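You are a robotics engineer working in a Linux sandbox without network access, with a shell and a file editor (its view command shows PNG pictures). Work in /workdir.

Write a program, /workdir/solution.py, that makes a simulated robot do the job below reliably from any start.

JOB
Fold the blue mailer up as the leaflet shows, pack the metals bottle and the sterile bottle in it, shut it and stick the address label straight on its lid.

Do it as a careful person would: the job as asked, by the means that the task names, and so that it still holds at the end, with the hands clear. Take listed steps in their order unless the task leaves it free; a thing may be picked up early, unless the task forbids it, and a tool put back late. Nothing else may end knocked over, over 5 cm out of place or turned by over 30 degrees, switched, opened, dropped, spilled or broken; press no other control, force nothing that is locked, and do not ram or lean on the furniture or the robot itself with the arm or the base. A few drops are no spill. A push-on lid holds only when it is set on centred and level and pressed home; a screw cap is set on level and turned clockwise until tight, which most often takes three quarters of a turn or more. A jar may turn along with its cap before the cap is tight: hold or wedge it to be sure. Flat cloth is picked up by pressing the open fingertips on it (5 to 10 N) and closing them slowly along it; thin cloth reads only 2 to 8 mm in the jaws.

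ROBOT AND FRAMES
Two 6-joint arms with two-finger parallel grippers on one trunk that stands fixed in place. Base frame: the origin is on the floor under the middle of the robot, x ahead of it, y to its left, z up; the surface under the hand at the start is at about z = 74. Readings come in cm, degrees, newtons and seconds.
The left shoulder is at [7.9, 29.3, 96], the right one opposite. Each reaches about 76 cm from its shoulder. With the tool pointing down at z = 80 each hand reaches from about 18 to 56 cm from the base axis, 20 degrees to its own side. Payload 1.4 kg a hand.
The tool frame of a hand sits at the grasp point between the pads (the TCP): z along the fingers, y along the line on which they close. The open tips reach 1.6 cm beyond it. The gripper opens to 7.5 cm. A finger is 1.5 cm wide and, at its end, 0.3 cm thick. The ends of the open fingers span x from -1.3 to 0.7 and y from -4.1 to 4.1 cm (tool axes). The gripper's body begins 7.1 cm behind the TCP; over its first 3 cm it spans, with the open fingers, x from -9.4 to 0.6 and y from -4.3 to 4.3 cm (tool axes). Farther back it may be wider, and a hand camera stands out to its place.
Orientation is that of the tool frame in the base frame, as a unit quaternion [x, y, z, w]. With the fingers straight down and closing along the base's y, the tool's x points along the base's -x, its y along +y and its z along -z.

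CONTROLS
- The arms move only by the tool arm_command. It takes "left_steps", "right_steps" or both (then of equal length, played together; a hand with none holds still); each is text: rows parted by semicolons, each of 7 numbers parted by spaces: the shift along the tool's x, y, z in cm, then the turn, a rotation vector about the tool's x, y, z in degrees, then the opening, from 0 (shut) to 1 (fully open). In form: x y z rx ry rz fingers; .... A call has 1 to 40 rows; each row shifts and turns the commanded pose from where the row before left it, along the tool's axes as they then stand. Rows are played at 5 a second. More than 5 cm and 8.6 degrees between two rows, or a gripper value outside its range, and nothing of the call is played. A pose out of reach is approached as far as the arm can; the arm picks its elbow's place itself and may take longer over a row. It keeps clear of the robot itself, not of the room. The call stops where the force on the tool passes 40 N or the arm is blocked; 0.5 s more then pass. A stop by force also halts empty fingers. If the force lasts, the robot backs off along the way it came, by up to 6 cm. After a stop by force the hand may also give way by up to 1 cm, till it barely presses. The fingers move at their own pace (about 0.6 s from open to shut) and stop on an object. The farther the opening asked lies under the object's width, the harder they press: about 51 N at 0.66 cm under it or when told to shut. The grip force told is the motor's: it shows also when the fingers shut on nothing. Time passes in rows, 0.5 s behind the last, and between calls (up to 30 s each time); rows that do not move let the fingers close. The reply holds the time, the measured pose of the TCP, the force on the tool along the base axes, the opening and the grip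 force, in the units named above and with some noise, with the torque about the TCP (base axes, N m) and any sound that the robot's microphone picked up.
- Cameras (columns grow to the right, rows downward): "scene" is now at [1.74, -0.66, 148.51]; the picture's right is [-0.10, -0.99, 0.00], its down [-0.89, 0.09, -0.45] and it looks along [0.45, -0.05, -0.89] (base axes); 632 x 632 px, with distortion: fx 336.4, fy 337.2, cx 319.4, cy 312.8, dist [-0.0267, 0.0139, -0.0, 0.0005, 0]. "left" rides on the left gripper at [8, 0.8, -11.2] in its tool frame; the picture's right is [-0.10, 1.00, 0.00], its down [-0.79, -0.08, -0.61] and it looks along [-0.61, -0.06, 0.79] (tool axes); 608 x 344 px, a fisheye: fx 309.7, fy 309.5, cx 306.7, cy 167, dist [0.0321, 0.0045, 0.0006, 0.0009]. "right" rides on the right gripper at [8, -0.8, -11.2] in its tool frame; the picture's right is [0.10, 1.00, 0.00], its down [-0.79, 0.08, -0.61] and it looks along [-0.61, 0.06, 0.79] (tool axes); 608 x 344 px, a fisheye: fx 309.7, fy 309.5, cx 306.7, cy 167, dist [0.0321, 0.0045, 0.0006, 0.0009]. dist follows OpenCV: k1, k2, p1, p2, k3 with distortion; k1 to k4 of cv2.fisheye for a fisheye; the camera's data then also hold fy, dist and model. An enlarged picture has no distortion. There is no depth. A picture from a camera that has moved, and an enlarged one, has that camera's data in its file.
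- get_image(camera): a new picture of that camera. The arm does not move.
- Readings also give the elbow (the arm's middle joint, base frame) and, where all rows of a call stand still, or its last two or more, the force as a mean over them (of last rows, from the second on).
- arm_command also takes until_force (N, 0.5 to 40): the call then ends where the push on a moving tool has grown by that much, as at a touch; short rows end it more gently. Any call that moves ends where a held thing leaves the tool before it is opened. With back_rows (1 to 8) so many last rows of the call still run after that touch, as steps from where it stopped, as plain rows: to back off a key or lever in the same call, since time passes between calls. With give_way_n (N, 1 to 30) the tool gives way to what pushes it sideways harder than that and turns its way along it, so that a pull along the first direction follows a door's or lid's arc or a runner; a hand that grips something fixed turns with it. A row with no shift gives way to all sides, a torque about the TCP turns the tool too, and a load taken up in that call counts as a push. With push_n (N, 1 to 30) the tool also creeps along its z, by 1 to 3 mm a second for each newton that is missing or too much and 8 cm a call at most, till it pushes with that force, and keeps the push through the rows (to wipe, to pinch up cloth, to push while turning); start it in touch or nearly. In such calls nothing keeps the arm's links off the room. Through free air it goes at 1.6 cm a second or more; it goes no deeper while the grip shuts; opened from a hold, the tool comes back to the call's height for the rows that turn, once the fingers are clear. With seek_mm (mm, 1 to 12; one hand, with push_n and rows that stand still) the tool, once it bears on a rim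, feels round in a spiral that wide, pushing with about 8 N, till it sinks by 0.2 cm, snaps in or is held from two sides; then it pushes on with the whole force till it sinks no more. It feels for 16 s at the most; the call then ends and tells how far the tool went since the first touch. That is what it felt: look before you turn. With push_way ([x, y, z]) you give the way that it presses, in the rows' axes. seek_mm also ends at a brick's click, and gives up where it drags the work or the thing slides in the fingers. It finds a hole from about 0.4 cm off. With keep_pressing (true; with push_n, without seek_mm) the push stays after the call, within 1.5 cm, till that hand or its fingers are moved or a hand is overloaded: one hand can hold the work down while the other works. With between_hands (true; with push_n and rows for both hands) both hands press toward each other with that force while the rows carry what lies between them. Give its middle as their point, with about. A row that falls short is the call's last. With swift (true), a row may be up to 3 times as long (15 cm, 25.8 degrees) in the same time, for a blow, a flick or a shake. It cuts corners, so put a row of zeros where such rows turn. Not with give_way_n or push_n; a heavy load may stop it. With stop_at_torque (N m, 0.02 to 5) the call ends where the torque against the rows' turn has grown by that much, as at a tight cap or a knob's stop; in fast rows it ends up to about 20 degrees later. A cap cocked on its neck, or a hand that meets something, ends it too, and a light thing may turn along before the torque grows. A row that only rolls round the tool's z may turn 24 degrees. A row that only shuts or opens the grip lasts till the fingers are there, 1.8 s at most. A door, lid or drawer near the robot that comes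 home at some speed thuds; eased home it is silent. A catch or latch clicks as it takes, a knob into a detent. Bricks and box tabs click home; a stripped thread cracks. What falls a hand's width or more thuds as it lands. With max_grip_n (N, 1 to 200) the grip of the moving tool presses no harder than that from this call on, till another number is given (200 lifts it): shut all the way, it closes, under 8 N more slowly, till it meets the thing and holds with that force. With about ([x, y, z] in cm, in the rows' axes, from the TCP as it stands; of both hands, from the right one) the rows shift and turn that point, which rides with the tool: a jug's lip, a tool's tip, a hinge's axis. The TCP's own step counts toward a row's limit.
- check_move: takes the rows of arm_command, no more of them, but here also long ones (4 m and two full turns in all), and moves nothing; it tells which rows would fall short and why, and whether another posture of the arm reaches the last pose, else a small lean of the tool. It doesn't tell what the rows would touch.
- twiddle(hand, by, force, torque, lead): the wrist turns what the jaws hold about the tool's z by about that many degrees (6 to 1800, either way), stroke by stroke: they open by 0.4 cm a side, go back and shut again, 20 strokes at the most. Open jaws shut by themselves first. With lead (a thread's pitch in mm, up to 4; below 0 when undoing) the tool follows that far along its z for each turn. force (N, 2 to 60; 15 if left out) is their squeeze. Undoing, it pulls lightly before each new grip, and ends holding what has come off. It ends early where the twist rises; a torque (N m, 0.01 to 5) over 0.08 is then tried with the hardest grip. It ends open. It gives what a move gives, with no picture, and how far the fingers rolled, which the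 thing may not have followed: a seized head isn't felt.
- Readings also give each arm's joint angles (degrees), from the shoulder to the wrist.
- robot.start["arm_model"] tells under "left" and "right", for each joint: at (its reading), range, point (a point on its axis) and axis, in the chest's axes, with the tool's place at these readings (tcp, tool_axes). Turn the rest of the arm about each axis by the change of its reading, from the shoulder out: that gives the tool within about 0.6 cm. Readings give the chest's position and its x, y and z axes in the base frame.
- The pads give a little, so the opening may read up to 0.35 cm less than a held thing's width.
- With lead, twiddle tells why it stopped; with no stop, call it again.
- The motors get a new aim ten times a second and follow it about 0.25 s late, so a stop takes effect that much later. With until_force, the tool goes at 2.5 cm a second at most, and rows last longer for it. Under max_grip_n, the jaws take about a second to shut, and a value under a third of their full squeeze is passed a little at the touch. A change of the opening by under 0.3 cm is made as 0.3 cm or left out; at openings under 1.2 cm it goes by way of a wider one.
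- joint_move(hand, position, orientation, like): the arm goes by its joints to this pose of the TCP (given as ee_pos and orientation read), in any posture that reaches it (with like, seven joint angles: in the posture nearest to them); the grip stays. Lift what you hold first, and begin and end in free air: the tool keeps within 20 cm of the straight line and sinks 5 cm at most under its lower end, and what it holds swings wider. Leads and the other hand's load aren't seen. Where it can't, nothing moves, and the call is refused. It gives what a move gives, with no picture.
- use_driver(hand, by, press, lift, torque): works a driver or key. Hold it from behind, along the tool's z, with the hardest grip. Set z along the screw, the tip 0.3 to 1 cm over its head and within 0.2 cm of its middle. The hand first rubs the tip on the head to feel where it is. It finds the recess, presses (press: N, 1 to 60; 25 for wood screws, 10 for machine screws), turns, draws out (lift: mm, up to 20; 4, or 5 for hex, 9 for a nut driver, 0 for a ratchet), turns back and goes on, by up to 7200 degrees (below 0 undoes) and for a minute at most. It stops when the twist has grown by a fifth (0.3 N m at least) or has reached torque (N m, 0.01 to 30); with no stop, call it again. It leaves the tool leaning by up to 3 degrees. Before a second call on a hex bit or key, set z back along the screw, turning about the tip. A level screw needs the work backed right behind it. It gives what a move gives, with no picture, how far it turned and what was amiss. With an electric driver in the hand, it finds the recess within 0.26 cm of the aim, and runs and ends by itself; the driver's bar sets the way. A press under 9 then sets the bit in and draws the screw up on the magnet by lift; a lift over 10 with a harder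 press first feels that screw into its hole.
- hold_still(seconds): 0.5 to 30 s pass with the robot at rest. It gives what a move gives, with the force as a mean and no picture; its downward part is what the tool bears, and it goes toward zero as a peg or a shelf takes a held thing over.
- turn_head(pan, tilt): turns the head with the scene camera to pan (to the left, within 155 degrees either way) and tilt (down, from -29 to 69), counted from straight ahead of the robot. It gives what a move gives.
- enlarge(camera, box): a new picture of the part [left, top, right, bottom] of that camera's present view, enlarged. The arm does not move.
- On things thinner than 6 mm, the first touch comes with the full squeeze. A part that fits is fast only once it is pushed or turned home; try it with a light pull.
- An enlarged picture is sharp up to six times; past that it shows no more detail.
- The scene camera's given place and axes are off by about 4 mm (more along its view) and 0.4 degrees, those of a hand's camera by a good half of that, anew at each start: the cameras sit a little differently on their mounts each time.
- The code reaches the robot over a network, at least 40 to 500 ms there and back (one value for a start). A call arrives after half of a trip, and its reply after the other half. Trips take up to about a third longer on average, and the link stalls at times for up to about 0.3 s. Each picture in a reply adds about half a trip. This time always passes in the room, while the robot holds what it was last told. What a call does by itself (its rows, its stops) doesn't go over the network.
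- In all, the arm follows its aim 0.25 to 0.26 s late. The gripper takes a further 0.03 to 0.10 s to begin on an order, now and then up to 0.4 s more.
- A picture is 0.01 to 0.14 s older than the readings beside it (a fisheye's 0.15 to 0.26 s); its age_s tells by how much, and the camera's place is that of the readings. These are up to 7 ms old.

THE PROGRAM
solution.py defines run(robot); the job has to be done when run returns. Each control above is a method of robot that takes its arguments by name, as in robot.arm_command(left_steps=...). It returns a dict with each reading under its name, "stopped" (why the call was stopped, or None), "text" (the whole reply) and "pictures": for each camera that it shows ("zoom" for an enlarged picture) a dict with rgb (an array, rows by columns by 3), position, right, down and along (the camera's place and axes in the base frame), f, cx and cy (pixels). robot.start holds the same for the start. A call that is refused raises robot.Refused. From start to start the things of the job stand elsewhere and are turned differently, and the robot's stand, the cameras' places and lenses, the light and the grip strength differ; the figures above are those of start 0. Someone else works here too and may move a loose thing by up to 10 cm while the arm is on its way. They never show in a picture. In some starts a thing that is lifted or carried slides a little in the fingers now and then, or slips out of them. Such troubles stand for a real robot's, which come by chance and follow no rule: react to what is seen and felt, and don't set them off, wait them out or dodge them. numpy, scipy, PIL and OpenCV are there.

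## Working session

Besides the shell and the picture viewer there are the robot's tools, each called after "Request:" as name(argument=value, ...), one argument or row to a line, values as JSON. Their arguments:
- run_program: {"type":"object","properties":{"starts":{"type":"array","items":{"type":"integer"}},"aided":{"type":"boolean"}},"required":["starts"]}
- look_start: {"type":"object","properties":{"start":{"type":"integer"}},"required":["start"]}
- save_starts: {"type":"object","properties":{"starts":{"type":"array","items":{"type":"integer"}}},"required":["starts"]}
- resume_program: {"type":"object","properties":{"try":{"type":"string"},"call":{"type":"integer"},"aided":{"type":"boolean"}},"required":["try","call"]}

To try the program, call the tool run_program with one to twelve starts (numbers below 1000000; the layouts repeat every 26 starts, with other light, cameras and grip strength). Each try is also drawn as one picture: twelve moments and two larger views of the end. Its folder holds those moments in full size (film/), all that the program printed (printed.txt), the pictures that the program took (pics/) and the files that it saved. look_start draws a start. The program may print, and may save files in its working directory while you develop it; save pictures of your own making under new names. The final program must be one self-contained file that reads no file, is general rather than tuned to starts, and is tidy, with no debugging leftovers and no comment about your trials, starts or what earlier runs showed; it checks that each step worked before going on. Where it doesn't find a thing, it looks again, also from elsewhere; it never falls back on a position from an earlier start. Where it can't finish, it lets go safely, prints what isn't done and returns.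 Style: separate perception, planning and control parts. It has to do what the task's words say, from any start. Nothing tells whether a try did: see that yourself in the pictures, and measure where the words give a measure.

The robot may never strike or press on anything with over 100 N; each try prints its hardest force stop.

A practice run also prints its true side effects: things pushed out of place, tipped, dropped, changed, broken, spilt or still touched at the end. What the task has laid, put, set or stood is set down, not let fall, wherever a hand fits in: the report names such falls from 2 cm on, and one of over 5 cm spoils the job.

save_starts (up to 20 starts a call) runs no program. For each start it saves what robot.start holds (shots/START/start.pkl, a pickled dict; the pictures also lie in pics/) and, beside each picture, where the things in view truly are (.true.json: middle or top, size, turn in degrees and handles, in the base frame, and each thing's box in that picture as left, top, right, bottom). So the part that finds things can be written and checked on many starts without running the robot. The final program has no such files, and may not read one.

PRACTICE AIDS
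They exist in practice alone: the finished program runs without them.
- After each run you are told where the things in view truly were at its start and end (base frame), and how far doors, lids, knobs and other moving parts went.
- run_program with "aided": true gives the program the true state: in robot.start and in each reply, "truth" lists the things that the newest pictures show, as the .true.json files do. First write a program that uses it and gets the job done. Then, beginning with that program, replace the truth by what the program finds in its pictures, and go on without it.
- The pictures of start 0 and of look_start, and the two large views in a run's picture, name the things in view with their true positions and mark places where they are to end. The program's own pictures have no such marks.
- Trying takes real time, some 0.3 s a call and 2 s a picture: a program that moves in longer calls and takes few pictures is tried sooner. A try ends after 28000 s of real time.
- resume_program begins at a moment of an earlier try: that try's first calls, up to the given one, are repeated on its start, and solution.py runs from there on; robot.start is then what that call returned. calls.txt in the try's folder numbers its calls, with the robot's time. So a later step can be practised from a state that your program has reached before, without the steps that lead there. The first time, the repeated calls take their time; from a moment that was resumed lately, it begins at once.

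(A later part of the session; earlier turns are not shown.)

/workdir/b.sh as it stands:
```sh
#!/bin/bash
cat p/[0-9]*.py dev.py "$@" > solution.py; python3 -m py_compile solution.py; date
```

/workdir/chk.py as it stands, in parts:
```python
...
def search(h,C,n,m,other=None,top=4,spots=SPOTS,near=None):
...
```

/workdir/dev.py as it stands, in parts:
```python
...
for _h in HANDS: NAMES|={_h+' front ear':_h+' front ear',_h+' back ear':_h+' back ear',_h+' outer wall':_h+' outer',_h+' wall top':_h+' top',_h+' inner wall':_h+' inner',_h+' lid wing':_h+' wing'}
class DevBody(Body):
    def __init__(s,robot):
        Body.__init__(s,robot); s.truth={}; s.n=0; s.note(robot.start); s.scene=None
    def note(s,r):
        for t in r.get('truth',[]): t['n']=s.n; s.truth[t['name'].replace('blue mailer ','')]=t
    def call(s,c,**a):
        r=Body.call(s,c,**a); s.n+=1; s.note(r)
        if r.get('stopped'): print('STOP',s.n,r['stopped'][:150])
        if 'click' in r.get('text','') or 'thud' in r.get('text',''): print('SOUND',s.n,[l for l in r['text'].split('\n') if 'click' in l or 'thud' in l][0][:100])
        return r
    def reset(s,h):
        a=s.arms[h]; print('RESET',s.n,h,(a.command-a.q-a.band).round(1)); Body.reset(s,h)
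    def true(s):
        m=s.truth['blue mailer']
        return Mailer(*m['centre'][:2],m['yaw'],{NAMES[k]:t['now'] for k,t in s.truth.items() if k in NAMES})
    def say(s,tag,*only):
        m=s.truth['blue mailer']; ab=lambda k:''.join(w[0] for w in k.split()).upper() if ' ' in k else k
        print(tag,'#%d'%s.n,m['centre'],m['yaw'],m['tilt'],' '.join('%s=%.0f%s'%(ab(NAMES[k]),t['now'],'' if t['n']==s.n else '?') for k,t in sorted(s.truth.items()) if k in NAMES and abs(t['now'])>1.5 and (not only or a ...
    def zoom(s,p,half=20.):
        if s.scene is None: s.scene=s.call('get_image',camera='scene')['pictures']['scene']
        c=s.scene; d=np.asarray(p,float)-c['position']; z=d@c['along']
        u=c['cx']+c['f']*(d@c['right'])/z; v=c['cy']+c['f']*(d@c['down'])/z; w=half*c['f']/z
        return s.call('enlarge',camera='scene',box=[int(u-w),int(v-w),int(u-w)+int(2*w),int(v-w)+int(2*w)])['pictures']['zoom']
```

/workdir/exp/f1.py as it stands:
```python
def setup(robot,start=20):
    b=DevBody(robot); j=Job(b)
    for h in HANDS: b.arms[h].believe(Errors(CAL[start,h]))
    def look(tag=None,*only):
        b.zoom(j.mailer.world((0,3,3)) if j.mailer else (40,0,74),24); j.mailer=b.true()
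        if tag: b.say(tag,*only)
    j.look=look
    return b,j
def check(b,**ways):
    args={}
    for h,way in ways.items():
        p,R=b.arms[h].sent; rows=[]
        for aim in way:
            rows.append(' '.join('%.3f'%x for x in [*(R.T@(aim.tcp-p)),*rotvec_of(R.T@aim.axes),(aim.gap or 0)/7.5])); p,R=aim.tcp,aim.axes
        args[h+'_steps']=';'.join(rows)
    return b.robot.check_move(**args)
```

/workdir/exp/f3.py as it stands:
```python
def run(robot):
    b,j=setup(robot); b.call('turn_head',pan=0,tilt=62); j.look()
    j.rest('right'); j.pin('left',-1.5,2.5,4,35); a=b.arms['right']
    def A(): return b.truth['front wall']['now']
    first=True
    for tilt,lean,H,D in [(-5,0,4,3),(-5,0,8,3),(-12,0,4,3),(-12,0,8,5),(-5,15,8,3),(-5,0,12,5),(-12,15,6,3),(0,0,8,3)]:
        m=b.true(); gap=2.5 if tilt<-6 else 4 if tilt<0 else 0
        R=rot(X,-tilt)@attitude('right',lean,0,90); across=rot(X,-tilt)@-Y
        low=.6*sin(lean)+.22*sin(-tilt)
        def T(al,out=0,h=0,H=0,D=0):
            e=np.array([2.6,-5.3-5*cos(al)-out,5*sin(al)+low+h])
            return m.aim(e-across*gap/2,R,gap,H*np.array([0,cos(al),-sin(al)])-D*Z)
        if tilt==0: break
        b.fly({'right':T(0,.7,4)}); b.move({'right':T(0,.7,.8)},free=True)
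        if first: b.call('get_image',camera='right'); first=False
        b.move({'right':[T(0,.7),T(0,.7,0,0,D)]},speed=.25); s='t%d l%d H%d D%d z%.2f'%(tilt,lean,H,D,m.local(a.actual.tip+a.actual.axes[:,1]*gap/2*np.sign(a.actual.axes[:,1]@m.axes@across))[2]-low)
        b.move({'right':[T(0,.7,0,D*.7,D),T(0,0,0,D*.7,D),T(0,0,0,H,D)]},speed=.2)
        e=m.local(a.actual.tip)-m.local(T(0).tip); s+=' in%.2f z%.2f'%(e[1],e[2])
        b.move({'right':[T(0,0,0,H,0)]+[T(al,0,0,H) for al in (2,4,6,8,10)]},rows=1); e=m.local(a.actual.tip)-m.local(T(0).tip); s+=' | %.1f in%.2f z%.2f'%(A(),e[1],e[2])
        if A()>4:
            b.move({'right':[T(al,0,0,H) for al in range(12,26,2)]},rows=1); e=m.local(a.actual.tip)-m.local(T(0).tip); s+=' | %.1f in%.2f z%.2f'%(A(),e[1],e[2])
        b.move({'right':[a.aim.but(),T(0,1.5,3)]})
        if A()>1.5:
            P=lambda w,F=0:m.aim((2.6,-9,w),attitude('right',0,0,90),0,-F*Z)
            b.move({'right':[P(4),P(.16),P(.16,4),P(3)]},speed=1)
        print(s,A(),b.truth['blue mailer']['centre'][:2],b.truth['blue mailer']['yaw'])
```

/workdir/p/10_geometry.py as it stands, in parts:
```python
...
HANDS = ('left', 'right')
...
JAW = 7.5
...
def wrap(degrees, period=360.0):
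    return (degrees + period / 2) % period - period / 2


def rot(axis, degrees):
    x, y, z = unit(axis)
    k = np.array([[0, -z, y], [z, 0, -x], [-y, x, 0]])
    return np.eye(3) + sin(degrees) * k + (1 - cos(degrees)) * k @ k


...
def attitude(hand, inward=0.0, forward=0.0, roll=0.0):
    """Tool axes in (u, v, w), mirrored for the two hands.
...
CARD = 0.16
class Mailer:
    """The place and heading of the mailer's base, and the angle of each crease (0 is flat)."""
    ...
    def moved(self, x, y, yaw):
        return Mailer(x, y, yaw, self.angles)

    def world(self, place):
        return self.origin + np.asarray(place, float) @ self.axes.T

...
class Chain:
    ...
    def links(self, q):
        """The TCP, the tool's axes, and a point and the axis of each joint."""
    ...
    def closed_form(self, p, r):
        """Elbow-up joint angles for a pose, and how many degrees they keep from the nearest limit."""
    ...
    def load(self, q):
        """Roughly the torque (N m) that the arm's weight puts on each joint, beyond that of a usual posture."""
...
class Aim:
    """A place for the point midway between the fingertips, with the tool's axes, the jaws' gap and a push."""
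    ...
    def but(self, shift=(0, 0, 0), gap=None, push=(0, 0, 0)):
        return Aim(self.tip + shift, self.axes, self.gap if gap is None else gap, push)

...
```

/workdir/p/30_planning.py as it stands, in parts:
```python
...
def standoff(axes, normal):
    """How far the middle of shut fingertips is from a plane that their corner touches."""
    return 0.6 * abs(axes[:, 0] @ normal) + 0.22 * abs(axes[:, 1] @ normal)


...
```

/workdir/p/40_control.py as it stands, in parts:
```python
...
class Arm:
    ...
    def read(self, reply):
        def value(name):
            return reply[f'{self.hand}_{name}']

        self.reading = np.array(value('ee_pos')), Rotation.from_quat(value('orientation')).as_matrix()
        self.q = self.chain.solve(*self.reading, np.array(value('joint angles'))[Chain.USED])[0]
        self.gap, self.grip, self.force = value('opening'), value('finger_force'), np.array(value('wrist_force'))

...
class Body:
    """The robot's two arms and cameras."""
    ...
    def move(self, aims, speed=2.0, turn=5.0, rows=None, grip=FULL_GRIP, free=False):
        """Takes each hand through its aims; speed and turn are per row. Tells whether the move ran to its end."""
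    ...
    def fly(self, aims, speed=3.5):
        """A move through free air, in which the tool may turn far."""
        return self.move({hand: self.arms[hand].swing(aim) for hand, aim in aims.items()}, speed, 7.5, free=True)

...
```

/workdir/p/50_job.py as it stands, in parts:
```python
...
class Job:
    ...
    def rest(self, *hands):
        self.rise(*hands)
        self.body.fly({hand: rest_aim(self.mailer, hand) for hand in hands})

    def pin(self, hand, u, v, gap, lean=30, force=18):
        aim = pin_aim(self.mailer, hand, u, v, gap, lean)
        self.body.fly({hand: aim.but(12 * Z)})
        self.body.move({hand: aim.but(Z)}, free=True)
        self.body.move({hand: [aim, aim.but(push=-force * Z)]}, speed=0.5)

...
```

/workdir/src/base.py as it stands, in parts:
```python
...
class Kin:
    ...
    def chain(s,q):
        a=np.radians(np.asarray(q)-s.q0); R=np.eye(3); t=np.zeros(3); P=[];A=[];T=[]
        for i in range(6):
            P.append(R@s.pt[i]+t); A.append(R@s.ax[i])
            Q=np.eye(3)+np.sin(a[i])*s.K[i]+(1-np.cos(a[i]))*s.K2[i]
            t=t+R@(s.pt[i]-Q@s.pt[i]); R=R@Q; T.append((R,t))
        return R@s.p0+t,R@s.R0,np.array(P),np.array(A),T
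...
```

```bash
cd /workdir && cat > t8.py <<'EOF'
exec(open('chk.py').read())
import re,glob
D=pickle.load(open(glob.glob('runs/028*/out.pkl')[0],'rb'))
def pts(h,q):
    p,r,P,A=CH[h].links(q); w=p+r@CH[h].wrist
    return {'sh':P[1],'el':P[2],'j4':P[3],'w':w,'h1':p+r@[-4.4,0,-11],'h2':p+r@[-4.4,0,-7],'tcp':p,'cam':p+r@[8,0,-11]}
SEG=[('el','j4'),('j4','w'),('w','h1'),('h1','h2'),('h2','tcp'),('cam','cam')]
def sd(a,b,c,d):
    t=np.linspace(0,1,15)[:,None]; return np.linalg.norm((a+(b-a)*t)[:,None]-(c+(d-c)*t)[None],axis=2).min()
def dist(ql,qr):
    L,R=pts('left',ql),pts('right',qr); return np.array([[sd(L[a],L[b],R[c],R[d]) for c,d in SEG] for a,b in SEG])
free=[];hit=[]
for ql,Q,S,t in D:
    k=re.search(r'\(row (\d+): the arm would meet the other arm',t); f=re.search(r'short: row (\d+)',t)
    n=int(f.group(1))-1 if f else len(Q)
    if n<1 or 'left hand would' in t: continue
    free+=[dist(ql,q) for q in Q[max(0,n-3):n]]
    if k and int(k.group(1))-1==n: hit.append(dist(ql,Q[n]))
free=np.array(free);hit=np.array(hit); print(len(free),len(hit)); print(free.min(0)); print(np.percentile(free,3,axis=0))
th=np.percentile(free,3,axis=0); ex=(hit-th); print(np.sort(ex.reshape(len(hit),-1).min(1)).round(1))
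from collections import Counter
print(Counter(np.unravel_index(e.argmin(),e.shape) for e in ex))
print(np.sort(hit[:,:2,:2].reshape(len(hit),-1).min(1)))
pickle.dump((free,hit),open('self.pkl','wb'))
EOF
python3 t8.py | sed 's/np.int64//g'
```

```text
765 165
[[ 7.8  7.8 11.3  9.9  9.9  6.2]
 [ 9.6  9.6 10.3  9.5  8.9  4.4]
 [11.8 10.3  6.1  4.6  3.6  2.7]
 [12.5  8.3  4.8  1.4  0.9  0.7]
 [13.8  8.   3.3  1.4  0.2  0.4]
 [ 7.4  4.6  1.   0.2  0.7  1.5]]
[[11.2 11.2 12.9 12.7 12.8 11.3]
 [14.1 12.9 11.8 10.9 10.2  7.7]
 [14.8 11.6  8.6  7.1  5.8  5.6]
 [15.5 10.9  7.1  4.6  3.2  4.6]
 [16.1 10.8  6.3  3.4  1.3  4.9]
 [12.5  6.8  3.9  3.4  3.3  7.9]]
[-5.8 -5.5 -5.2 -4.5 -4.  -3.8 -3.7 -3.7 -3.6 -3.4 -3.4 -3.3 -3.2 -3.1 -3.  -2.7 -2.6 -2.6 -2.6 -2.6 -2.6 -2.5 -2.5 -2.3 -2.3 -2.2 -2.2 -2.2 -2.1 -2.1 -2.1 -2.  -2.
 -2.  -2.  -1.9 -1.8 -1.8 -1.8 -1.8 -1.8 -1.8 -1.7 -1.7 -1.7 -1.7 -1.7 -1.7 -1.7 -1.7 -1.6 -1.6 -1.6 -1.6 -1.6 -1.6 -1.5 -1.5 -1.5 -1.5 -1.5 -1.5 -1.5 -1.5 -1.5 -1.4
 -1.4 -1.4 -1.3 -1.3 -1.3 -1.2 -1.2 -1.2 -1.2 -1.2 -1.1 -1.1 -1.1 -1.  -1.  -0.9 -0.9 -0.8 -0.8 -0.8 -0.8 -0.7 -0.7 -0.7 -0.7 -0.7 -0.7 -0.7 -0.6 -0.6 -0.6 -0.5 -0.5
 -0.5 -0.5 -0.5 -0.5 -0.4 -0.4 -0.4 -0.4 -0.3 -0.3 -0.3 -0.3 -0.3 -0.3 -0.3 -0.3 -0.3 -0.2 -0.2 -0.1 -0.1 -0.1 -0.1 -0.1 -0.1 -0.1  0.   0.   0.1  0.1  0.1  0.1  0.1
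  0.2  0.2  0.2  0.3  0.3  0.3  0.3  0.4  0.5  0.5  0.5  0.5  0.6  0.7  1.   1.2  1.4  1.5  1.6  1.6  1.9  2.1  2.3  2.4  2.4  2.6  2.7  2.8  2.9  3.   3.2  3.6  4.1]
Counter({((1), (1)): 13, ((1), (3)): 12, ((1), (2)): 10, ((2), (1)): 10, ((0), (2)): 9, ((4), (0)): 9, ((5), (0)): 8, ((0), (4)): 7, ((1), (0)): 6, ((2), (2)): 6, ((0), (5)): 5, ((1), (5)): 5, ((3), (1)): 5, ((3), (0)): 5, ((4), (1)): 5, ((5), (1)): 5, ((2), (3)): 5, ((4), (5)): 4, ((1), (4)): 4, ((0), (3)): 4, ((3), (2)): 4, ((0), (0)): 4, ((5), (5)): 3, ((3), (3)): 3, ((5), (2)): 3, ((2), (0)): 2, ((4), (3)): 2, ((4), (2)): 2, ((2), (4)): 1, ((5), (3)): 1, ((5), (4)): 1, ((2), (5)): 1, ((3), (4)): 1})
[ 7.2  8.1  8.5  9.  10.5 10.7 10.9 11.  11.  11.1 11.2 11.2 11.3 11.4 11.6 11.7 11.8 11.8 11.9 11.9 11.9 12.  12.  12.  12.  12.1 12.2 12.3 12.3 12.3 12.4 12.4 12.5
 12.5 12.5 12.6 12.6 12.6 12.6 12.7 12.7 12.7 12.7 12.8 12.8 12.8 12.8 12.9 12.9 12.9 13.  13.  13.  13.  13.1 13.1 13.1 13.1 13.1 13.2 13.2 13.3 13.3 13.3 13.3 13.3
 13.3 13.3 13.4 13.4 13.4 13.4 13.4 13.5 13.5 13.6 13.6 13.7 13.8 13.9 13.9 13.9 14.  14.  14.  14.1 14.1 14.2 14.4 14.5 14.5 14.6 14.7 14.7 14.7 14.9 14.9 14.9 15.
 15.2 15.3 15.3 15.4 15.5 15.5 15.6 15.7 15.8 15.8 15.8 15.9 15.9 15.9 15.9 16.  16.1 16.1 16.1 16.2 16.5 16.5 16.6 16.6 16.6 16.7 16.7 16.8 16.8 16.8 16.8 16.8 16.8
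 16.9 17.  17.  17.  17.1 17.2 17.5 17.5 17.6 17.7 18.  18.  18.4 18.4 18.4 18.9 18.9 19.  19.4 19.4 19.8 19.9 20.1 20.2 20.3 20.4 20.7 20.8 21.  21.  23.2 24.2 24.5]
```

```bash
cd /workdir && cat > t8.py <<'EOF'
import numpy as np,pickle
from scipy.optimize import minimize
free,hit=pickle.load(open('self.pkl','rb'))
iu=np.triu_indices(6)
def T(x): t=np.zeros((6,6)); t[iu]=x; return t+t.T-np.diag(np.diag(t))
def mg(D,x,k=1.5): return -np.log(np.exp(-k*(D-T(x))).reshape(len(D),-1).sum(1))/k
def f(x): return np.log1p(np.exp(-mg(free,x)*1.5)).sum()+4*np.log1p(np.exp(mg(hit,x)*1.5)).sum()
x0=np.percentile(free,3,axis=0)[iu]; x=minimize(f,x0).x; print(T(x).round(1).tolist())
print(np.percentile(mg(hit,x,9),[0,10,50,90,97,100]).round(1),np.percentile(mg(free,x,9),[0,10,50]).round(1))
EOF
python3 t8.py; sed -i "s/j.pin('left',-1.5,2.5,4,35)/j.pin('left',-2,12,7,35)/" exp/f3.py; ./b.sh exp/f1.py exp/f3.py
```

```text
[[-6.9, 8.8, 12.8, 1.2, 0.7, 9.1], [8.8, -1.5, 11.9, 11.6, -47.0, 6.6], [12.8, 11.9, -0.8, -5.1, 4.0, -8.1], [1.2, 11.6, -5.1, -9.4, -10.2, -7.9], [0.7, -47.0, 4.0, -10.2, -9.4, -8.9], [9.1, 6.6, -8.1, -7.9, -8.9, -6.7]]
[-3.5 -2.1 -0.5  2.1  3.3  4.9] [-3.3 -0.6  1.4]
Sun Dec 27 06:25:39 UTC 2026
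```

Request:
run_program(
  starts=[20],
  aided=true,
)

```text
start 20: the program ran to its end; ended at 104 s after 52 calls; force stops 0; side effects: kit mailer back is still touched; kit mailer lid is still touched; picture: runs/029_start20/film.png
truly, at the start (base frame, cm): blue mailer middle [37.1, 5.7, 74.1], turned -92.0 degrees; metals bottle middle [34.9, 36.2, 75.7], turned 122.0 degrees; blue mailer inside top [37.5, 5.6, 74.2], turned -92.0 degrees; sterile bottle middle [55.1, 32.0, 75.7], turned -4.0 degrees; address label middle [40.3, -43.4, 81.5], turned -75.0 degrees; blue mailer left inner wall middle [37.8, 23.2, 74.1], turned to 0.0 degrees (shut 90.0, open 0.0); blue mailer left wall top middle [37.7, 20.5, 74.1], turned to 0.0 degrees (shut 90.0, open 0.0); blue mailer right front ear middle [29.1, -5.7, 74.1], turned to -0.0 degrees (shut 90.0, open 0.0); blue mailer left front ear middle [29.9, 17.6, 74.1], turned to -0.0 degrees (shut 90.0, open 0.0); blue mailer left outer wall middle [37.6, 17.8, 74.1], turned to 0.0 degrees (shut 90.0, open 0.0); blue mailer right outer wall middle [36.7, -6.4, 74.1], turned to 0.0 degrees (shut 90.0, open 0.0); blue mailer right wall top middle [36.6, -9.2, 74.1], turned to 0.0 degrees (shut 90.0, open 0.0); blue mailer right inner wall middle [36.5, -11.8, 74.1], turned to 0.0 degrees (shut 90.0, open 0.0); blue mailer left back ear middle [45.2, 17.0, 74.1], turned to 0.0 degrees (shut 90.0, open 0.0); blue mailer front wall middle [29.4, 5.9, 74.1], turned to 0.0 degrees (shut 90.0, open 0.0); blue mailer right back ear middle [44.3, -6.2, 74.1], turned to 0.0 degrees (shut 90.0, open 0.0)
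truly, at the end (base frame, cm): blue mailer middle [37.4, 5.6, 74.1], turned -92.0 degrees; metals bottle middle [34.9, 36.2, 75.7], turned 122.0 degrees; blue mailer inside top [37.8, 5.6, 74.2], turned -92.0 degrees; sterile bottle middle [55.1, 32.0, 75.7], turned -4.0 degrees; address label middle [40.3, -43.4, 81.5], turned -75.0 degrees; blue mailer lid middle [52.8, 5.1, 74.1], turned to 0.0 degrees (shut 90.0, open 0.0); blue mailer back wall middle [45.2, 5.3, 74.1], turned to 0.1 degrees (shut 90.0, open 0.0); blue mailer front wall middle [29.6, 5.8, 74.1], turned to -0.0 degrees (shut 90.0, open 0.0); blue mailer right lid wing middle [52.7, -5.5, 74.1], turned to 0.3 degrees (shut 90.0, open 0.0); blue mailer tuck flap middle [60.2, 4.8, 74.1], turned to 0.1 degrees (shut 90.0, open 0.0); blue mailer right back ear middle [44.6, -6.3, 74.1], turned to 0.1 degrees (shut 90.0, open 0.0); blue mailer right front ear middle [29.3, -5.8, 74.1], turned to 0.6 degrees (shut 90.0, open 0.0); blue mailer left lid wing middle [53.4, 15.6, 74.1], turned to 0.2 degrees (shut 90.0, open 0.0); blue mailer left back ear middle [45.4, 17.0, 74.1], turned to 0.1 degrees (shut 90.0, open 0.0); blue mailer left front ear middle [30.1, 17.5, 74.1], turned to 0.0 degrees (shut 90.0, open 0.0); blue mailer right outer wall middle [37.0, -6.5, 74.1], turned to 0.0 degrees (shut 90.0, open 0.0)
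truly, parts that move: blue mailer left inner wall turns from 90 (shut) to 0 (open) degrees: 0 at the start, 0 to 0 on the way, 0 at the end; blue mailer left wall top turns from 90 (shut) to 0 (open) degrees: 0 at the start, 0 to 0 on the way, 0 at the end; blue mailer right front ear turns from 90 (shut) to 0 (open) degrees: -0 at the start, -0 to 0.6 on the way, 0.6 at the end; blue mailer left front ear turns from 90 (shut) to 0 (open) degrees: -0 at the start, -0 to -0 on the way, 0 at the end; blue mailer left outer wall turns from 90 (shut) to 0 (open) degrees: 0 at the start, 0 to 0 on the way, -0 at the end; blue mailer right outer wall turns from 90 (shut) to 0 (open) degrees: 0 at the start, 0 to 0.1 on the way, 0 at the end; blue mailer right wall top turns from 90 (shut) to 0 (open) degrees: 0 at the start, 0 to 0 on the way, -0 at the end; blue mailer right inner wall turns from 90 (shut) to 0 (open) degrees: 0 at the start, 0 to 0 on the way, 0 at the end
RESET 9 right [ 2.4  5.3 -6.3  2.4  1.8 -2.9]
t-5 l0 H4 D3 z0.24 in-0.41 z0.20 | -0.0 in0.50 z0.43 0.0 [37.1, 5.7] -92.0
t-5 l0 H8 D3 z0.05 in-1.38 z0.02 | -0.0 in-1.37 z0.03 -0.0 [37.1, 5.7] -92.0
t-12 l0 H4 D3 z-0.25 in-2.47 z-0.26 | -0.0 in-2.09 z-0.25 -0.0 [37.2, 5.7] -92.0
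t-12 l0 H8 D5 z-0.30 in-1.99 z-0.31 | -0.0 in-1.90 z-0.24 0.0 [37.3, 5.6] -92.0
t-5 l15 H8 D3 z0.00 in-1.52 z0.01 | -0.0 in-1.48 z0.01 -0.0 [37.3, 5.6] -92.0
t-5 l0 H12 D5 z0.21 in0.70 z0.24 | -0.0 in0.70 z0.26 -0.0 [37.4, 5.6] -92.0
t-12 l15 H6 D3 z0.16 in-1.66 z0.18 | -0.0 in1.61 z1.16 -0.0 [37.4, 5.6] -92.0
```

```bash
cd /workdir && python3 - <<'EOF'
s=open('dev.py').read()
s=s.replace("        r=Body.call(s,c,**a); s.n+=1","""        if c=='arm_command' and s.chk:
            t=s.robot.check_move(**{k:v for k,v in a.items() if k.endswith('steps')})['text']; s.n+=1
            if 'fall short' in t: print('SHORT',s.n,re.sub(r'row [\\d, ]+ \\(','(',t)[:150])
        r=Body.call(s,c,**a); s.n+=1""").replace("class DevBody(Body):","import re\nclass DevBody(Body):\n    chk=True")
open('dev.py','w').write(s)
EOF
cat > exp/f4.py <<'EOF'
def run(robot):
    b,j=setup(robot); m=j.mailer=Mailer(37,5,-90)
    j.rest('right'); b.fly({'left':Aim((35,45,95),m.axes@attitude('left'))}); out=[]
    for y in (8,0,-8):
      s='y%d '%y
      for att in [(0,0,90),(0,-10,90),(20,0,90),(30,10,60),(30,25,60),(0,0,0),(0,20,0),(0,35,0),(40,30,30),(20,20,-75),(40,0,90)]:
        R=m.axes@attitude('right',*att); xs=np.arange(45,10,-1.)
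        t=check(b,right=[Aim((x,y,74.5),R,4) for x in xs])['text']; k=re.search(r'\(row (\d+): ([^;]*)',t)
        s+=' %s:%s'%(att,'%d %s'%(xs[int(k.group(1))-1],k.group(2).split()[-1]) if k else None)
      print(s)
    print(t)
    r=b.fly({'right':Aim((20,5,75),m.axes@attitude('right',0,0,90))}); print(b.reply['text'][:400])
EOF
./b.sh exp/f1.py exp/f4.py
```

```text
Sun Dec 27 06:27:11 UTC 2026
```

Request:
run_program(
  starts=[20],
  aided=true,
)

```text
start 20: the program ran to its end; ended at 24 s after 42 calls; force stops 0; side effects: none; picture: runs/030_start20/film.png
truly, at the start (base frame, cm): blue mailer middle [37.1, 5.7, 74.1], turned -92.0 degrees; metals bottle middle [34.9, 36.2, 75.7], turned 122.0 degrees; blue mailer inside top [37.5, 5.6, 74.2], turned -92.0 degrees; sterile bottle middle [55.1, 32.0, 75.7], turned -4.0 degrees; address label middle [40.3, -43.4, 81.5], turned -75.0 degrees; blue mailer left inner wall middle [37.8, 23.2, 74.1], turned to 0.0 degrees (shut 90.0, open 0.0); blue mailer left wall top middle [37.7, 20.5, 74.1], turned to 0.0 degrees (shut 90.0, open 0.0); blue mailer right front ear middle [29.1, -5.7, 74.1], turned to -0.0 degrees (shut 90.0, open 0.0); blue mailer left front ear middle [29.9, 17.6, 74.1], turned to -0.0 degrees (shut 90.0, open 0.0); blue mailer left outer wall middle [37.6, 17.8, 74.1], turned to 0.0 degrees (shut 90.0, open 0.0); blue mailer right outer wall middle [36.7, -6.4, 74.1], turned to 0.0 degrees (shut 90.0, open 0.0); blue mailer right wall top middle [36.6, -9.2, 74.1], turned to 0.0 degrees (shut 90.0, open 0.0); blue mailer right inner wall middle [36.5, -11.8, 74.1], turned to 0.0 degrees (shut 90.0, open 0.0); blue mailer left back ear middle [45.2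, 17.0, 74.1], turned to 0.0 degrees (shut 90.0, open 0.0); blue mailer front wall middle [29.4, 5.9, 74.1], turned to 0.0 degrees (shut 90.0, open 0.0); blue mailer right back ear middle [44.3, -6.2, 74.1], turned to 0.0 degrees (shut 90.0, open 0.0)
truly, at the end (base frame, cm): blue mailer middle [37.1, 5.7, 74.1], turned -92.0 degrees; metals bottle middle [34.9, 36.2, 75.7], turned 122.0 degrees; blue mailer inside top [37.5, 5.6, 74.2], turned -92.0 degrees; sterile bottle middle [55.1, 32.0, 75.7], turned -4.0 degrees; address label middle [40.3, -43.4, 81.5], turned -75.0 degrees; blue mailer right front ear middle [29.1, -5.7, 74.1], turned to -0.0 degrees (shut 90.0, open 0.0); blue mailer front wall middle [29.4, 5.9, 74.1], turned to 0.0 degrees (shut 90.0, open 0.0); blue mailer right outer wall middle [36.7, -6.4, 74.1], turned to 0.0 degrees (shut 90.0, open 0.0); blue mailer right wall top middle [36.6, -9.2, 74.1], turned to 0.0 degrees (shut 90.0, open 0.0); blue mailer right inner wall middle [36.5, -11.8, 74.1], turned to 0.0 degrees (shut 90.0, open 0.0); blue mailer left front ear middle [29.9, 17.6, 74.1], turned to -0.0 degrees (shut 90.0, open 0.0); blue mailer right back ear middle [44.3, -6.2, 74.1], turned to 0.0 degrees (shut 90.0, open 0.0); blue mailer back wall middle [44.9, 5.4, 74.1], turned to -0.0 degrees (shut 90.0, open 0.0); blue mailer left outer wall middle [37.6, 17.8, 74.1], turned to 0.0 degrees (shut 90.0, open 0.0); blue mailer left wall top middle [37.7, 20.5, 74.1], turned to 0.0 degrees (shut 90.0, open 0.0); blue mailer left inner wall middle [37.8, 23.2, 74.1], turned to 0.0 degrees (shut 90.0, open 0.0)
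truly, parts that move: blue mailer left inner wall turns from 90 (shut) to 0 (open) degrees: 0 at the start, 0 to 0 on the way, 0 at the end; blue mailer left wall top turns from 90 (shut) to 0 (open) degrees: 0 at the start, 0 to 0 on the way, 0 at the end; blue mailer right front ear turns from 90 (shut) to 0 (open) degrees: -0 at the start, -0 to -0 on the way, -0 at the end; blue mailer left front ear turns from 90 (shut) to 0 (open) degrees: -0 at the start, -0 to -0 on the way, -0 at the end; blue mailer left outer wall turns from 90 (shut) to 0 (open) degrees: 0 at the start, 0 to 0 on the way, 0 at the end; blue mailer right outer wall turns from 90 (shut) to 0 (open) degrees: 0 at the start, 0 to 0 on the way, 0 at the end; blue mailer right wall top turns from 90 (shut) to 0 (open) degrees: 0 at the start, 0 to 0 on the way, 0 at the end; blue mailer right inner wall turns from 90 (shut) to 0 (open) degrees: 0 at the start, 0 to 0 on the way, 0 at the end
y8  (0, 0, 90):45 posture (0, -10, 90):45 shoulder) (20, 0, 90):22 body (30, 10, 60):23 body (30, 25, 60):24 body (0, 0, 0):45 posture (0, 20, 0):30 body (0, 35, 0):32 body (40, 30, 30):24 body (20, 20, -75):35 shoulder) (40, 0, 90):22 body
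y0  (0, 0, 90):22 body (0, -10, 90):45 shoulder) (20, 0, 90):22 body (30, 10, 60):23 body (30, 25, 60):24 body (0, 0, 0):16 body (0, 20, 0):30 body (0, 35, 0):32 body (40, 30, 30):24 body (20, 20, -75):28 shoulder) (40, 0, 90):22 body
y-8  (0, 0, 90):22 body (0, -10, 90):20 body (20, 0, 90):22 body (30, 10, 60):23 body (30, 25, 60):24 body (0, 0, 0):16 body (0, 20, 0):30 body (0, 35, 0):32 body (40, 30, 30):24 body (20, 20, -75):24 body (40, 0, 90):22 body
right hand would fall short: row 24, 25, 26, 27, 28, 29, 30, 31, 32, 33, 34, 35 (row 24: the arm would meet the robot's body; short by 0.8 cm and 0.0 degrees; no clear posture reaches the last pose from here)
SHORT 7 right hand would fall short: (row 9: the arm would meet the robot's body; short by 3.5 cm and 7.0 degrees; no clear posture reaches the last pose from
RESET 8 right [  8.9  14.6 -16.3   6.3   2.3  -3.9]
time: 23.9
left_ee_pos: [36.24, 44.79, 96.26]
left_orientation: [0.013, 0.999, 0.008, 0.037]
left_wrist_force: [-3.5, -1.9, -0.7]
left_wrist_torque: [-0.01, 0.0, 0.05]
left_opening: 7.5
left_finger_force: 0.1
left_joint angles: [-23.4, 19.0, 0.0, 85.6, 71.1, 89.1, -24.8]
left_elbow: [15.7, 34.2, 121.01]
right_ee_pos: [22.69, -0.7, 79.81]
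right_orientation: [-0.635, 0.771, 0.037, 0.013]
right_wrist
```

```bash
cd /workdir && cat >> p/30_planning.py <<'EOF'


HAND_CORNERS = np.array([(x, y, z) for x in (-9.4, 0.6) for y in (-4.5, 4.5) for z in (-8.7, -12)] + [(8, 0, -12.8)])


def room(chain, aim):
    """By how many degrees the arm keeps from its limits at an aim; below zero if it would meet the robot's body."""
    corners = aim.tip + HAND_CORNERS @ aim.axes.T
    if ((corners[:, 0] < 21) & (corners[:, 2] < 89)).any():
        return -1.0
    return chain.closed_form(aim.tcp, aim.axes)[1]


def straight_path(start, end, turn):
    """Poses of the blank on a straight slide in which it turns about its middle."""
    middle = np.array([0, 5.0, 0])
    a, b = start.world(middle), end.world(middle)
    count = int(max(np.linalg.norm(b - a) / 2, abs(turn) / 8)) + 1
    path = []
    for part in np.linspace(0, 1, count + 1):
        yaw = start.yaw + part * turn
        path.append(start.moved(*(a + part * (b - a) - rot(Z, yaw) @ middle)[:2], yaw))
    return path


def sliding_stroke(chains, path, edge):
    """The hand and aims with which two fingertips, pressed on the blank, take it farthest along a path."""
    spots = [(0, 5), (0, 0), (0, 10), (-5, 3), (5, 3), (0, -4), (0, 15), (-10, 0), (10, 0), (0, 20), (-15, 0), (15, 0)]
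    best = (0, None, None)
    for lean, (u, v), hand, heading in itertools.product((0, 15, 30), spots, HANDS, range(0, 360, 30)):
        axes = rot(Z, heading) @ attitude(hand, 0, lean)
        aims, least, roll = [], 90.0, None
        for pose in path:
            aim = pose.aim((u, v, CARD + standoff(axes, Z)), axes, JAW)
            spare = room(chains[hand], aim)
            if spare < 10 or aim.tip[0] - abs(aim.axes[0, 1]) * JAW / 2 < edge + 1:
                break
            last, roll = roll, chains[hand].closed_form(aim.tcp, aim.axes)[0][5]
            if last is not None and abs(roll - last) > 60:
                break
            aims.append(aim)
            least = min(least, spare)
        worth = len(aims) + min(least, 25) / 50 - np.hypot(u, v - 5) / 40 - lean / 150
        if len(aims) > 1 and worth > best[0]:
            best = (worth, hand, aims)
        if best[0] > len(path) + 0.3:
            break
    return best[1:]
EOF
cat >> p/50_job.py <<'EOF'

    def slide(self, path, edge):
        body = self.body
        hand, aims = sliding_stroke({hand: arm.chain for hand, arm in body.arms.items()}, path, edge)
        body.fly({hand: aims[0].but(10 * Z)})
        body.move({hand: aims[0].but(Z)}, free=True)
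        body.move({hand: [aims[0], aims[0].but(push=-5 * Z)]}, speed=0.4)
        drag = [1.5 * (b.tip - a.tip) / max(0.5, np.linalg.norm(b.tip - a.tip)) for a, b in zip(aims, aims[1:])]
        body.move({hand: [aim.but(push=pull - 5 * Z) for aim, pull in zip(aims[1:], drag)]}, speed=1, turn=4)
        body.move({hand: [aims[-1], aims[-1].but(10 * Z)]})
        return hand
EOF
python3 - <<'EOF'
s=open('/workdir/exp/f3.py').read()
s=s.replace("j.rest('right'); j.pin(","""j.rest('left','right'); T=Mailer(40,-1,-90)
    for k in range(2):
        j.rest(j.slide(straight_path(j.mailer,T,wrap(-90-j.mailer.yaw)),25)); j.look('slid')
        if np.linalg.norm(j.mailer.origin-T.origin)<1.5: break
    j.pin(""")
open('/workdir/exp/f3.py','w').write(s)
EOF
./b.sh exp/f1.py exp/f3.py
```

```text
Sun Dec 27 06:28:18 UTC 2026
```

Request:
run_program(
  starts=[20],
  aided=true,
)

```text
start 20: the program crashed; ended at 119 s after 97 calls; force stops 0; side effects: kit mailer back is still touched; kit mailer lid is still touched; picture: runs/031_start20/film.png
truly, at the start (base frame, cm): blue mailer middle [37.1, 5.7, 74.1], turned -92.0 degrees; metals bottle middle [34.9, 36.2, 75.7], turned 122.0 degrees; blue mailer inside top [37.5, 5.6, 74.2], turned -92.0 degrees; sterile bottle middle [55.1, 32.0, 75.7], turned -4.0 degrees; address label middle [40.3, -43.4, 81.5], turned -75.0 degrees; blue mailer left inner wall middle [37.8, 23.2, 74.1], turned to 0.0 degrees (shut 90.0, open 0.0); blue mailer left wall top middle [37.7, 20.5, 74.1], turned to 0.0 degrees (shut 90.0, open 0.0); blue mailer right front ear middle [29.1, -5.7, 74.1], turned to -0.0 degrees (shut 90.0, open 0.0); blue mailer left front ear middle [29.9, 17.6, 74.1], turned to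 -0.0 degrees (shut 90.0, open 0.0); blue mailer left outer wall middle [37.6, 17.8, 74.1], turned to 0.0 degrees (shut 90.0, open 0.0); blue mailer right outer wall middle [36.7, -6.4, 74.1], turned to 0.0 degrees (shut 90.0, open 0.0); blue mailer right wall top middle [36.6, -9.2, 74.1], turned to 0.0 degrees (shut 90.0, open 0.0); blue mailer right inner wall middle [36.5, -11.8, 74.1], turned to 0.0 degrees (shut 90.0, open 0.0); blue mailer left back ear middle [45.2, 17.0, 74.1], turned to 0.0 degrees (shut 90.0, open 0.0); blue mailer front wall middle [29.4, 5.9, 74.1], turned to 0.0 degrees (shut 90.0, open 0.0); blue mailer right back ear middle [44.3, -6.2, 74.1], turned to 0.0 degrees (shut 90.0, open 0.0)
truly, at the end (base frame, cm): blue mailer middle [40.1, 0.1, 74.1], turned -91.0 degrees; metals bottle middle [34.9, 36.2, 75.7], turned 122.0 degrees; blue mailer inside top [40.5, 0.1, 74.2], turned -91.0 degrees; sterile bottle middle [55.1, 32.0, 75.7], turned -4.0 degrees; address label middle [40.3, -43.4, 81.5], turned -75.0 degrees; blue mailer lid middle [55.6, -0.1, 74.1], turned to 0.0 degrees (shut 90.0, open 0.0); blue mailer back wall middle [47.9, 0.0, 74.1], turned to -0.0 degrees (shut 90.0, open 0.0); blue mailer front wall middle [32.3, 0.2, 74.1], turned to -0.1 degrees (shut 90.0, open 0.0); blue mailer right lid wing middle [55.6, -10.7, 74.1], turned to 0.2 degrees (shut 90.0, open 0.0); blue mailer right front ear middle [32.3, -11.4, 74.1], turned to 0.0 degrees (shut 90.0, open 0.0); blue mailer tuck flap middle [63.0, -0.3, 74.1], turned to 0.1 degrees (shut 90.0, open 0.0); blue mailer right back ear middle [47.5, -11.6, 74.1], turned to 0.2 degrees (shut 90.0, open 0.0); blue mailer left lid wing middle [56.0, 10.4, 74.1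], turned to 0.2 degrees (shut 90.0, open 0.0); blue mailer left back ear middle [47.9, 11.6, 74.1], turned to 0.1 degrees (shut 90.0, open 0.0); blue mailer right outer wall middle [39.9, -12.0, 74.1], turned to 0.0 degrees (shut 90.0, open 0.0); blue mailer left front ear middle [32.6, 11.9, 74.1], turned to 0.0 degrees (shut 90.0, open 0.0)
truly, parts that move: blue mailer left inner wall turns from 90 (shut) to 0 (open) degrees: 0 at the start, 0 to 0 on the way, 0 at the end; blue mailer left wall top turns from 90 (shut) to 0 (open) degrees: 0 at the start, 0 to 0 on the way, 0 at the end; blue mailer right front ear turns from 90 (shut) to 0 (open) degrees: -0 at the start, -0 to -0 on the way, 0 at the end; blue mailer left front ear turns from 90 (shut) to 0 (open) degrees: -0 at the start, -0 to -0 on the way, 0 at the end; blue mailer left outer wall turns from 90 (shut) to 0 (open) degrees: 0 at the start, 0 to 0 on the way, 0 at the end; blue mailer right outer wall turns from 90 (shut) to 0 (open) degrees: 0 at the start, 0 to 0.1 on the way, 0 at the end; blue mailer right wall top turns from 90 (shut) to 0 (open) degrees: 0 at the start, 0 to 0 on the way, 0 at the end; blue mailer right inner wall turns from 90 (shut) to 0 (open) degrees: 0 at the start, 0 to 0 on the way, 0 at the end
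ould fall short: (row 1: the arm would meet the other arm; short by 0.6 cm and 1.0 degrees; no clear posture reaches the last pose from he
t-5 l0 H8 D3 z0.23 in-1.24 z0.17 | 0.0 in-1.00 z0.09 0.0 [40.1, 0.1] -91.0
RESET 58 right [-1.2 -5.6 -1.5 -0.2 -0.7 -2.3]
t-12 l0 H4 D3 z0.23 in-0.22 z0.22 | -0.0 in1.93 z1.39 -0.0 [40.1, 0.1] -91.0
SHORT 70 right hand would fall short: (row 1: the arm would meet the other arm; short by 1.7 cm and 2.0 degrees; no clear posture reaches the last pose from he
t-12 l0 H8 D5 z0.17 in-1.70 z0.24 | -1.0 in2.85 z1.09 -1.0 [40.1, 0.1] -91.0
RESET 83 right [-2.1 -0.3 -3.9  3.2 -2.4 -2.1]
t-5 l15 H8 D3 z0.17 in0.55 z0.24 | -0.5 in0.58 z0.58 -0.1 [40.1, 0.1] -91.0
RESET 96 right [ 1.1  2.7 -5.1  5.3  2.7  0.8]
Traceback (most recent call last):
  File "solution.py", line 708, in run
    b.fly({'right':T(0,.7,4)}); b.move({'right':T(0,.7,.8)},free=True)
    ~~~~~^^^^^^^^^^^^^^^^^^^^^
  File "solution.py", line 535, in fly
    return self.move({hand: self.arms[hand].swing(aim) for hand, aim in aims.items()}, speed, 7.5, free=True)
           ~~~~~~~~~^^^^^^^^^^^^^^^^^^^^^^^^^^^^^^^^^^^^^^^^^^^^^^^^^^^^^^^^^^^^^^^^^^^^^^^^^^^^^^^^^^^^^^^^^
  File "solution.py", line 528, in move
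    self.reset(hand)
    ~~~~~~~~~~^^^^^^
  File "solution.py", line 663, in reset
    a=s.arms[h]; print('RESET',s.n,h,(a.command-a.q-a.band).round(1)); Body.reset(s,h)
                                                                       ~~~~~~~~~~^^^^^
  File "solution.py", line 541, in reset
    self.call('joint_move', hand=hand, position=pose[0].tolist(),
    ~~~~~~~~~^^^^^^^^^^^^^^^^^^^^^^^^^^^^^^^^^^^^^^^^^^^^^^^^^^^^
  File "solution.py", line 658, in call
    r=Body.call(s,c,**a); s.n+=1; s.note(r)
  File "solution.py", line 508, in call
    self.reply = getattr(self.robot, control)(**arguments)
                 ~~~~~~~~~~~~~~~~~~~~~~~~~~~~^^^^^^^^^^^^^
Refused: it found no way there; nothing moved
```

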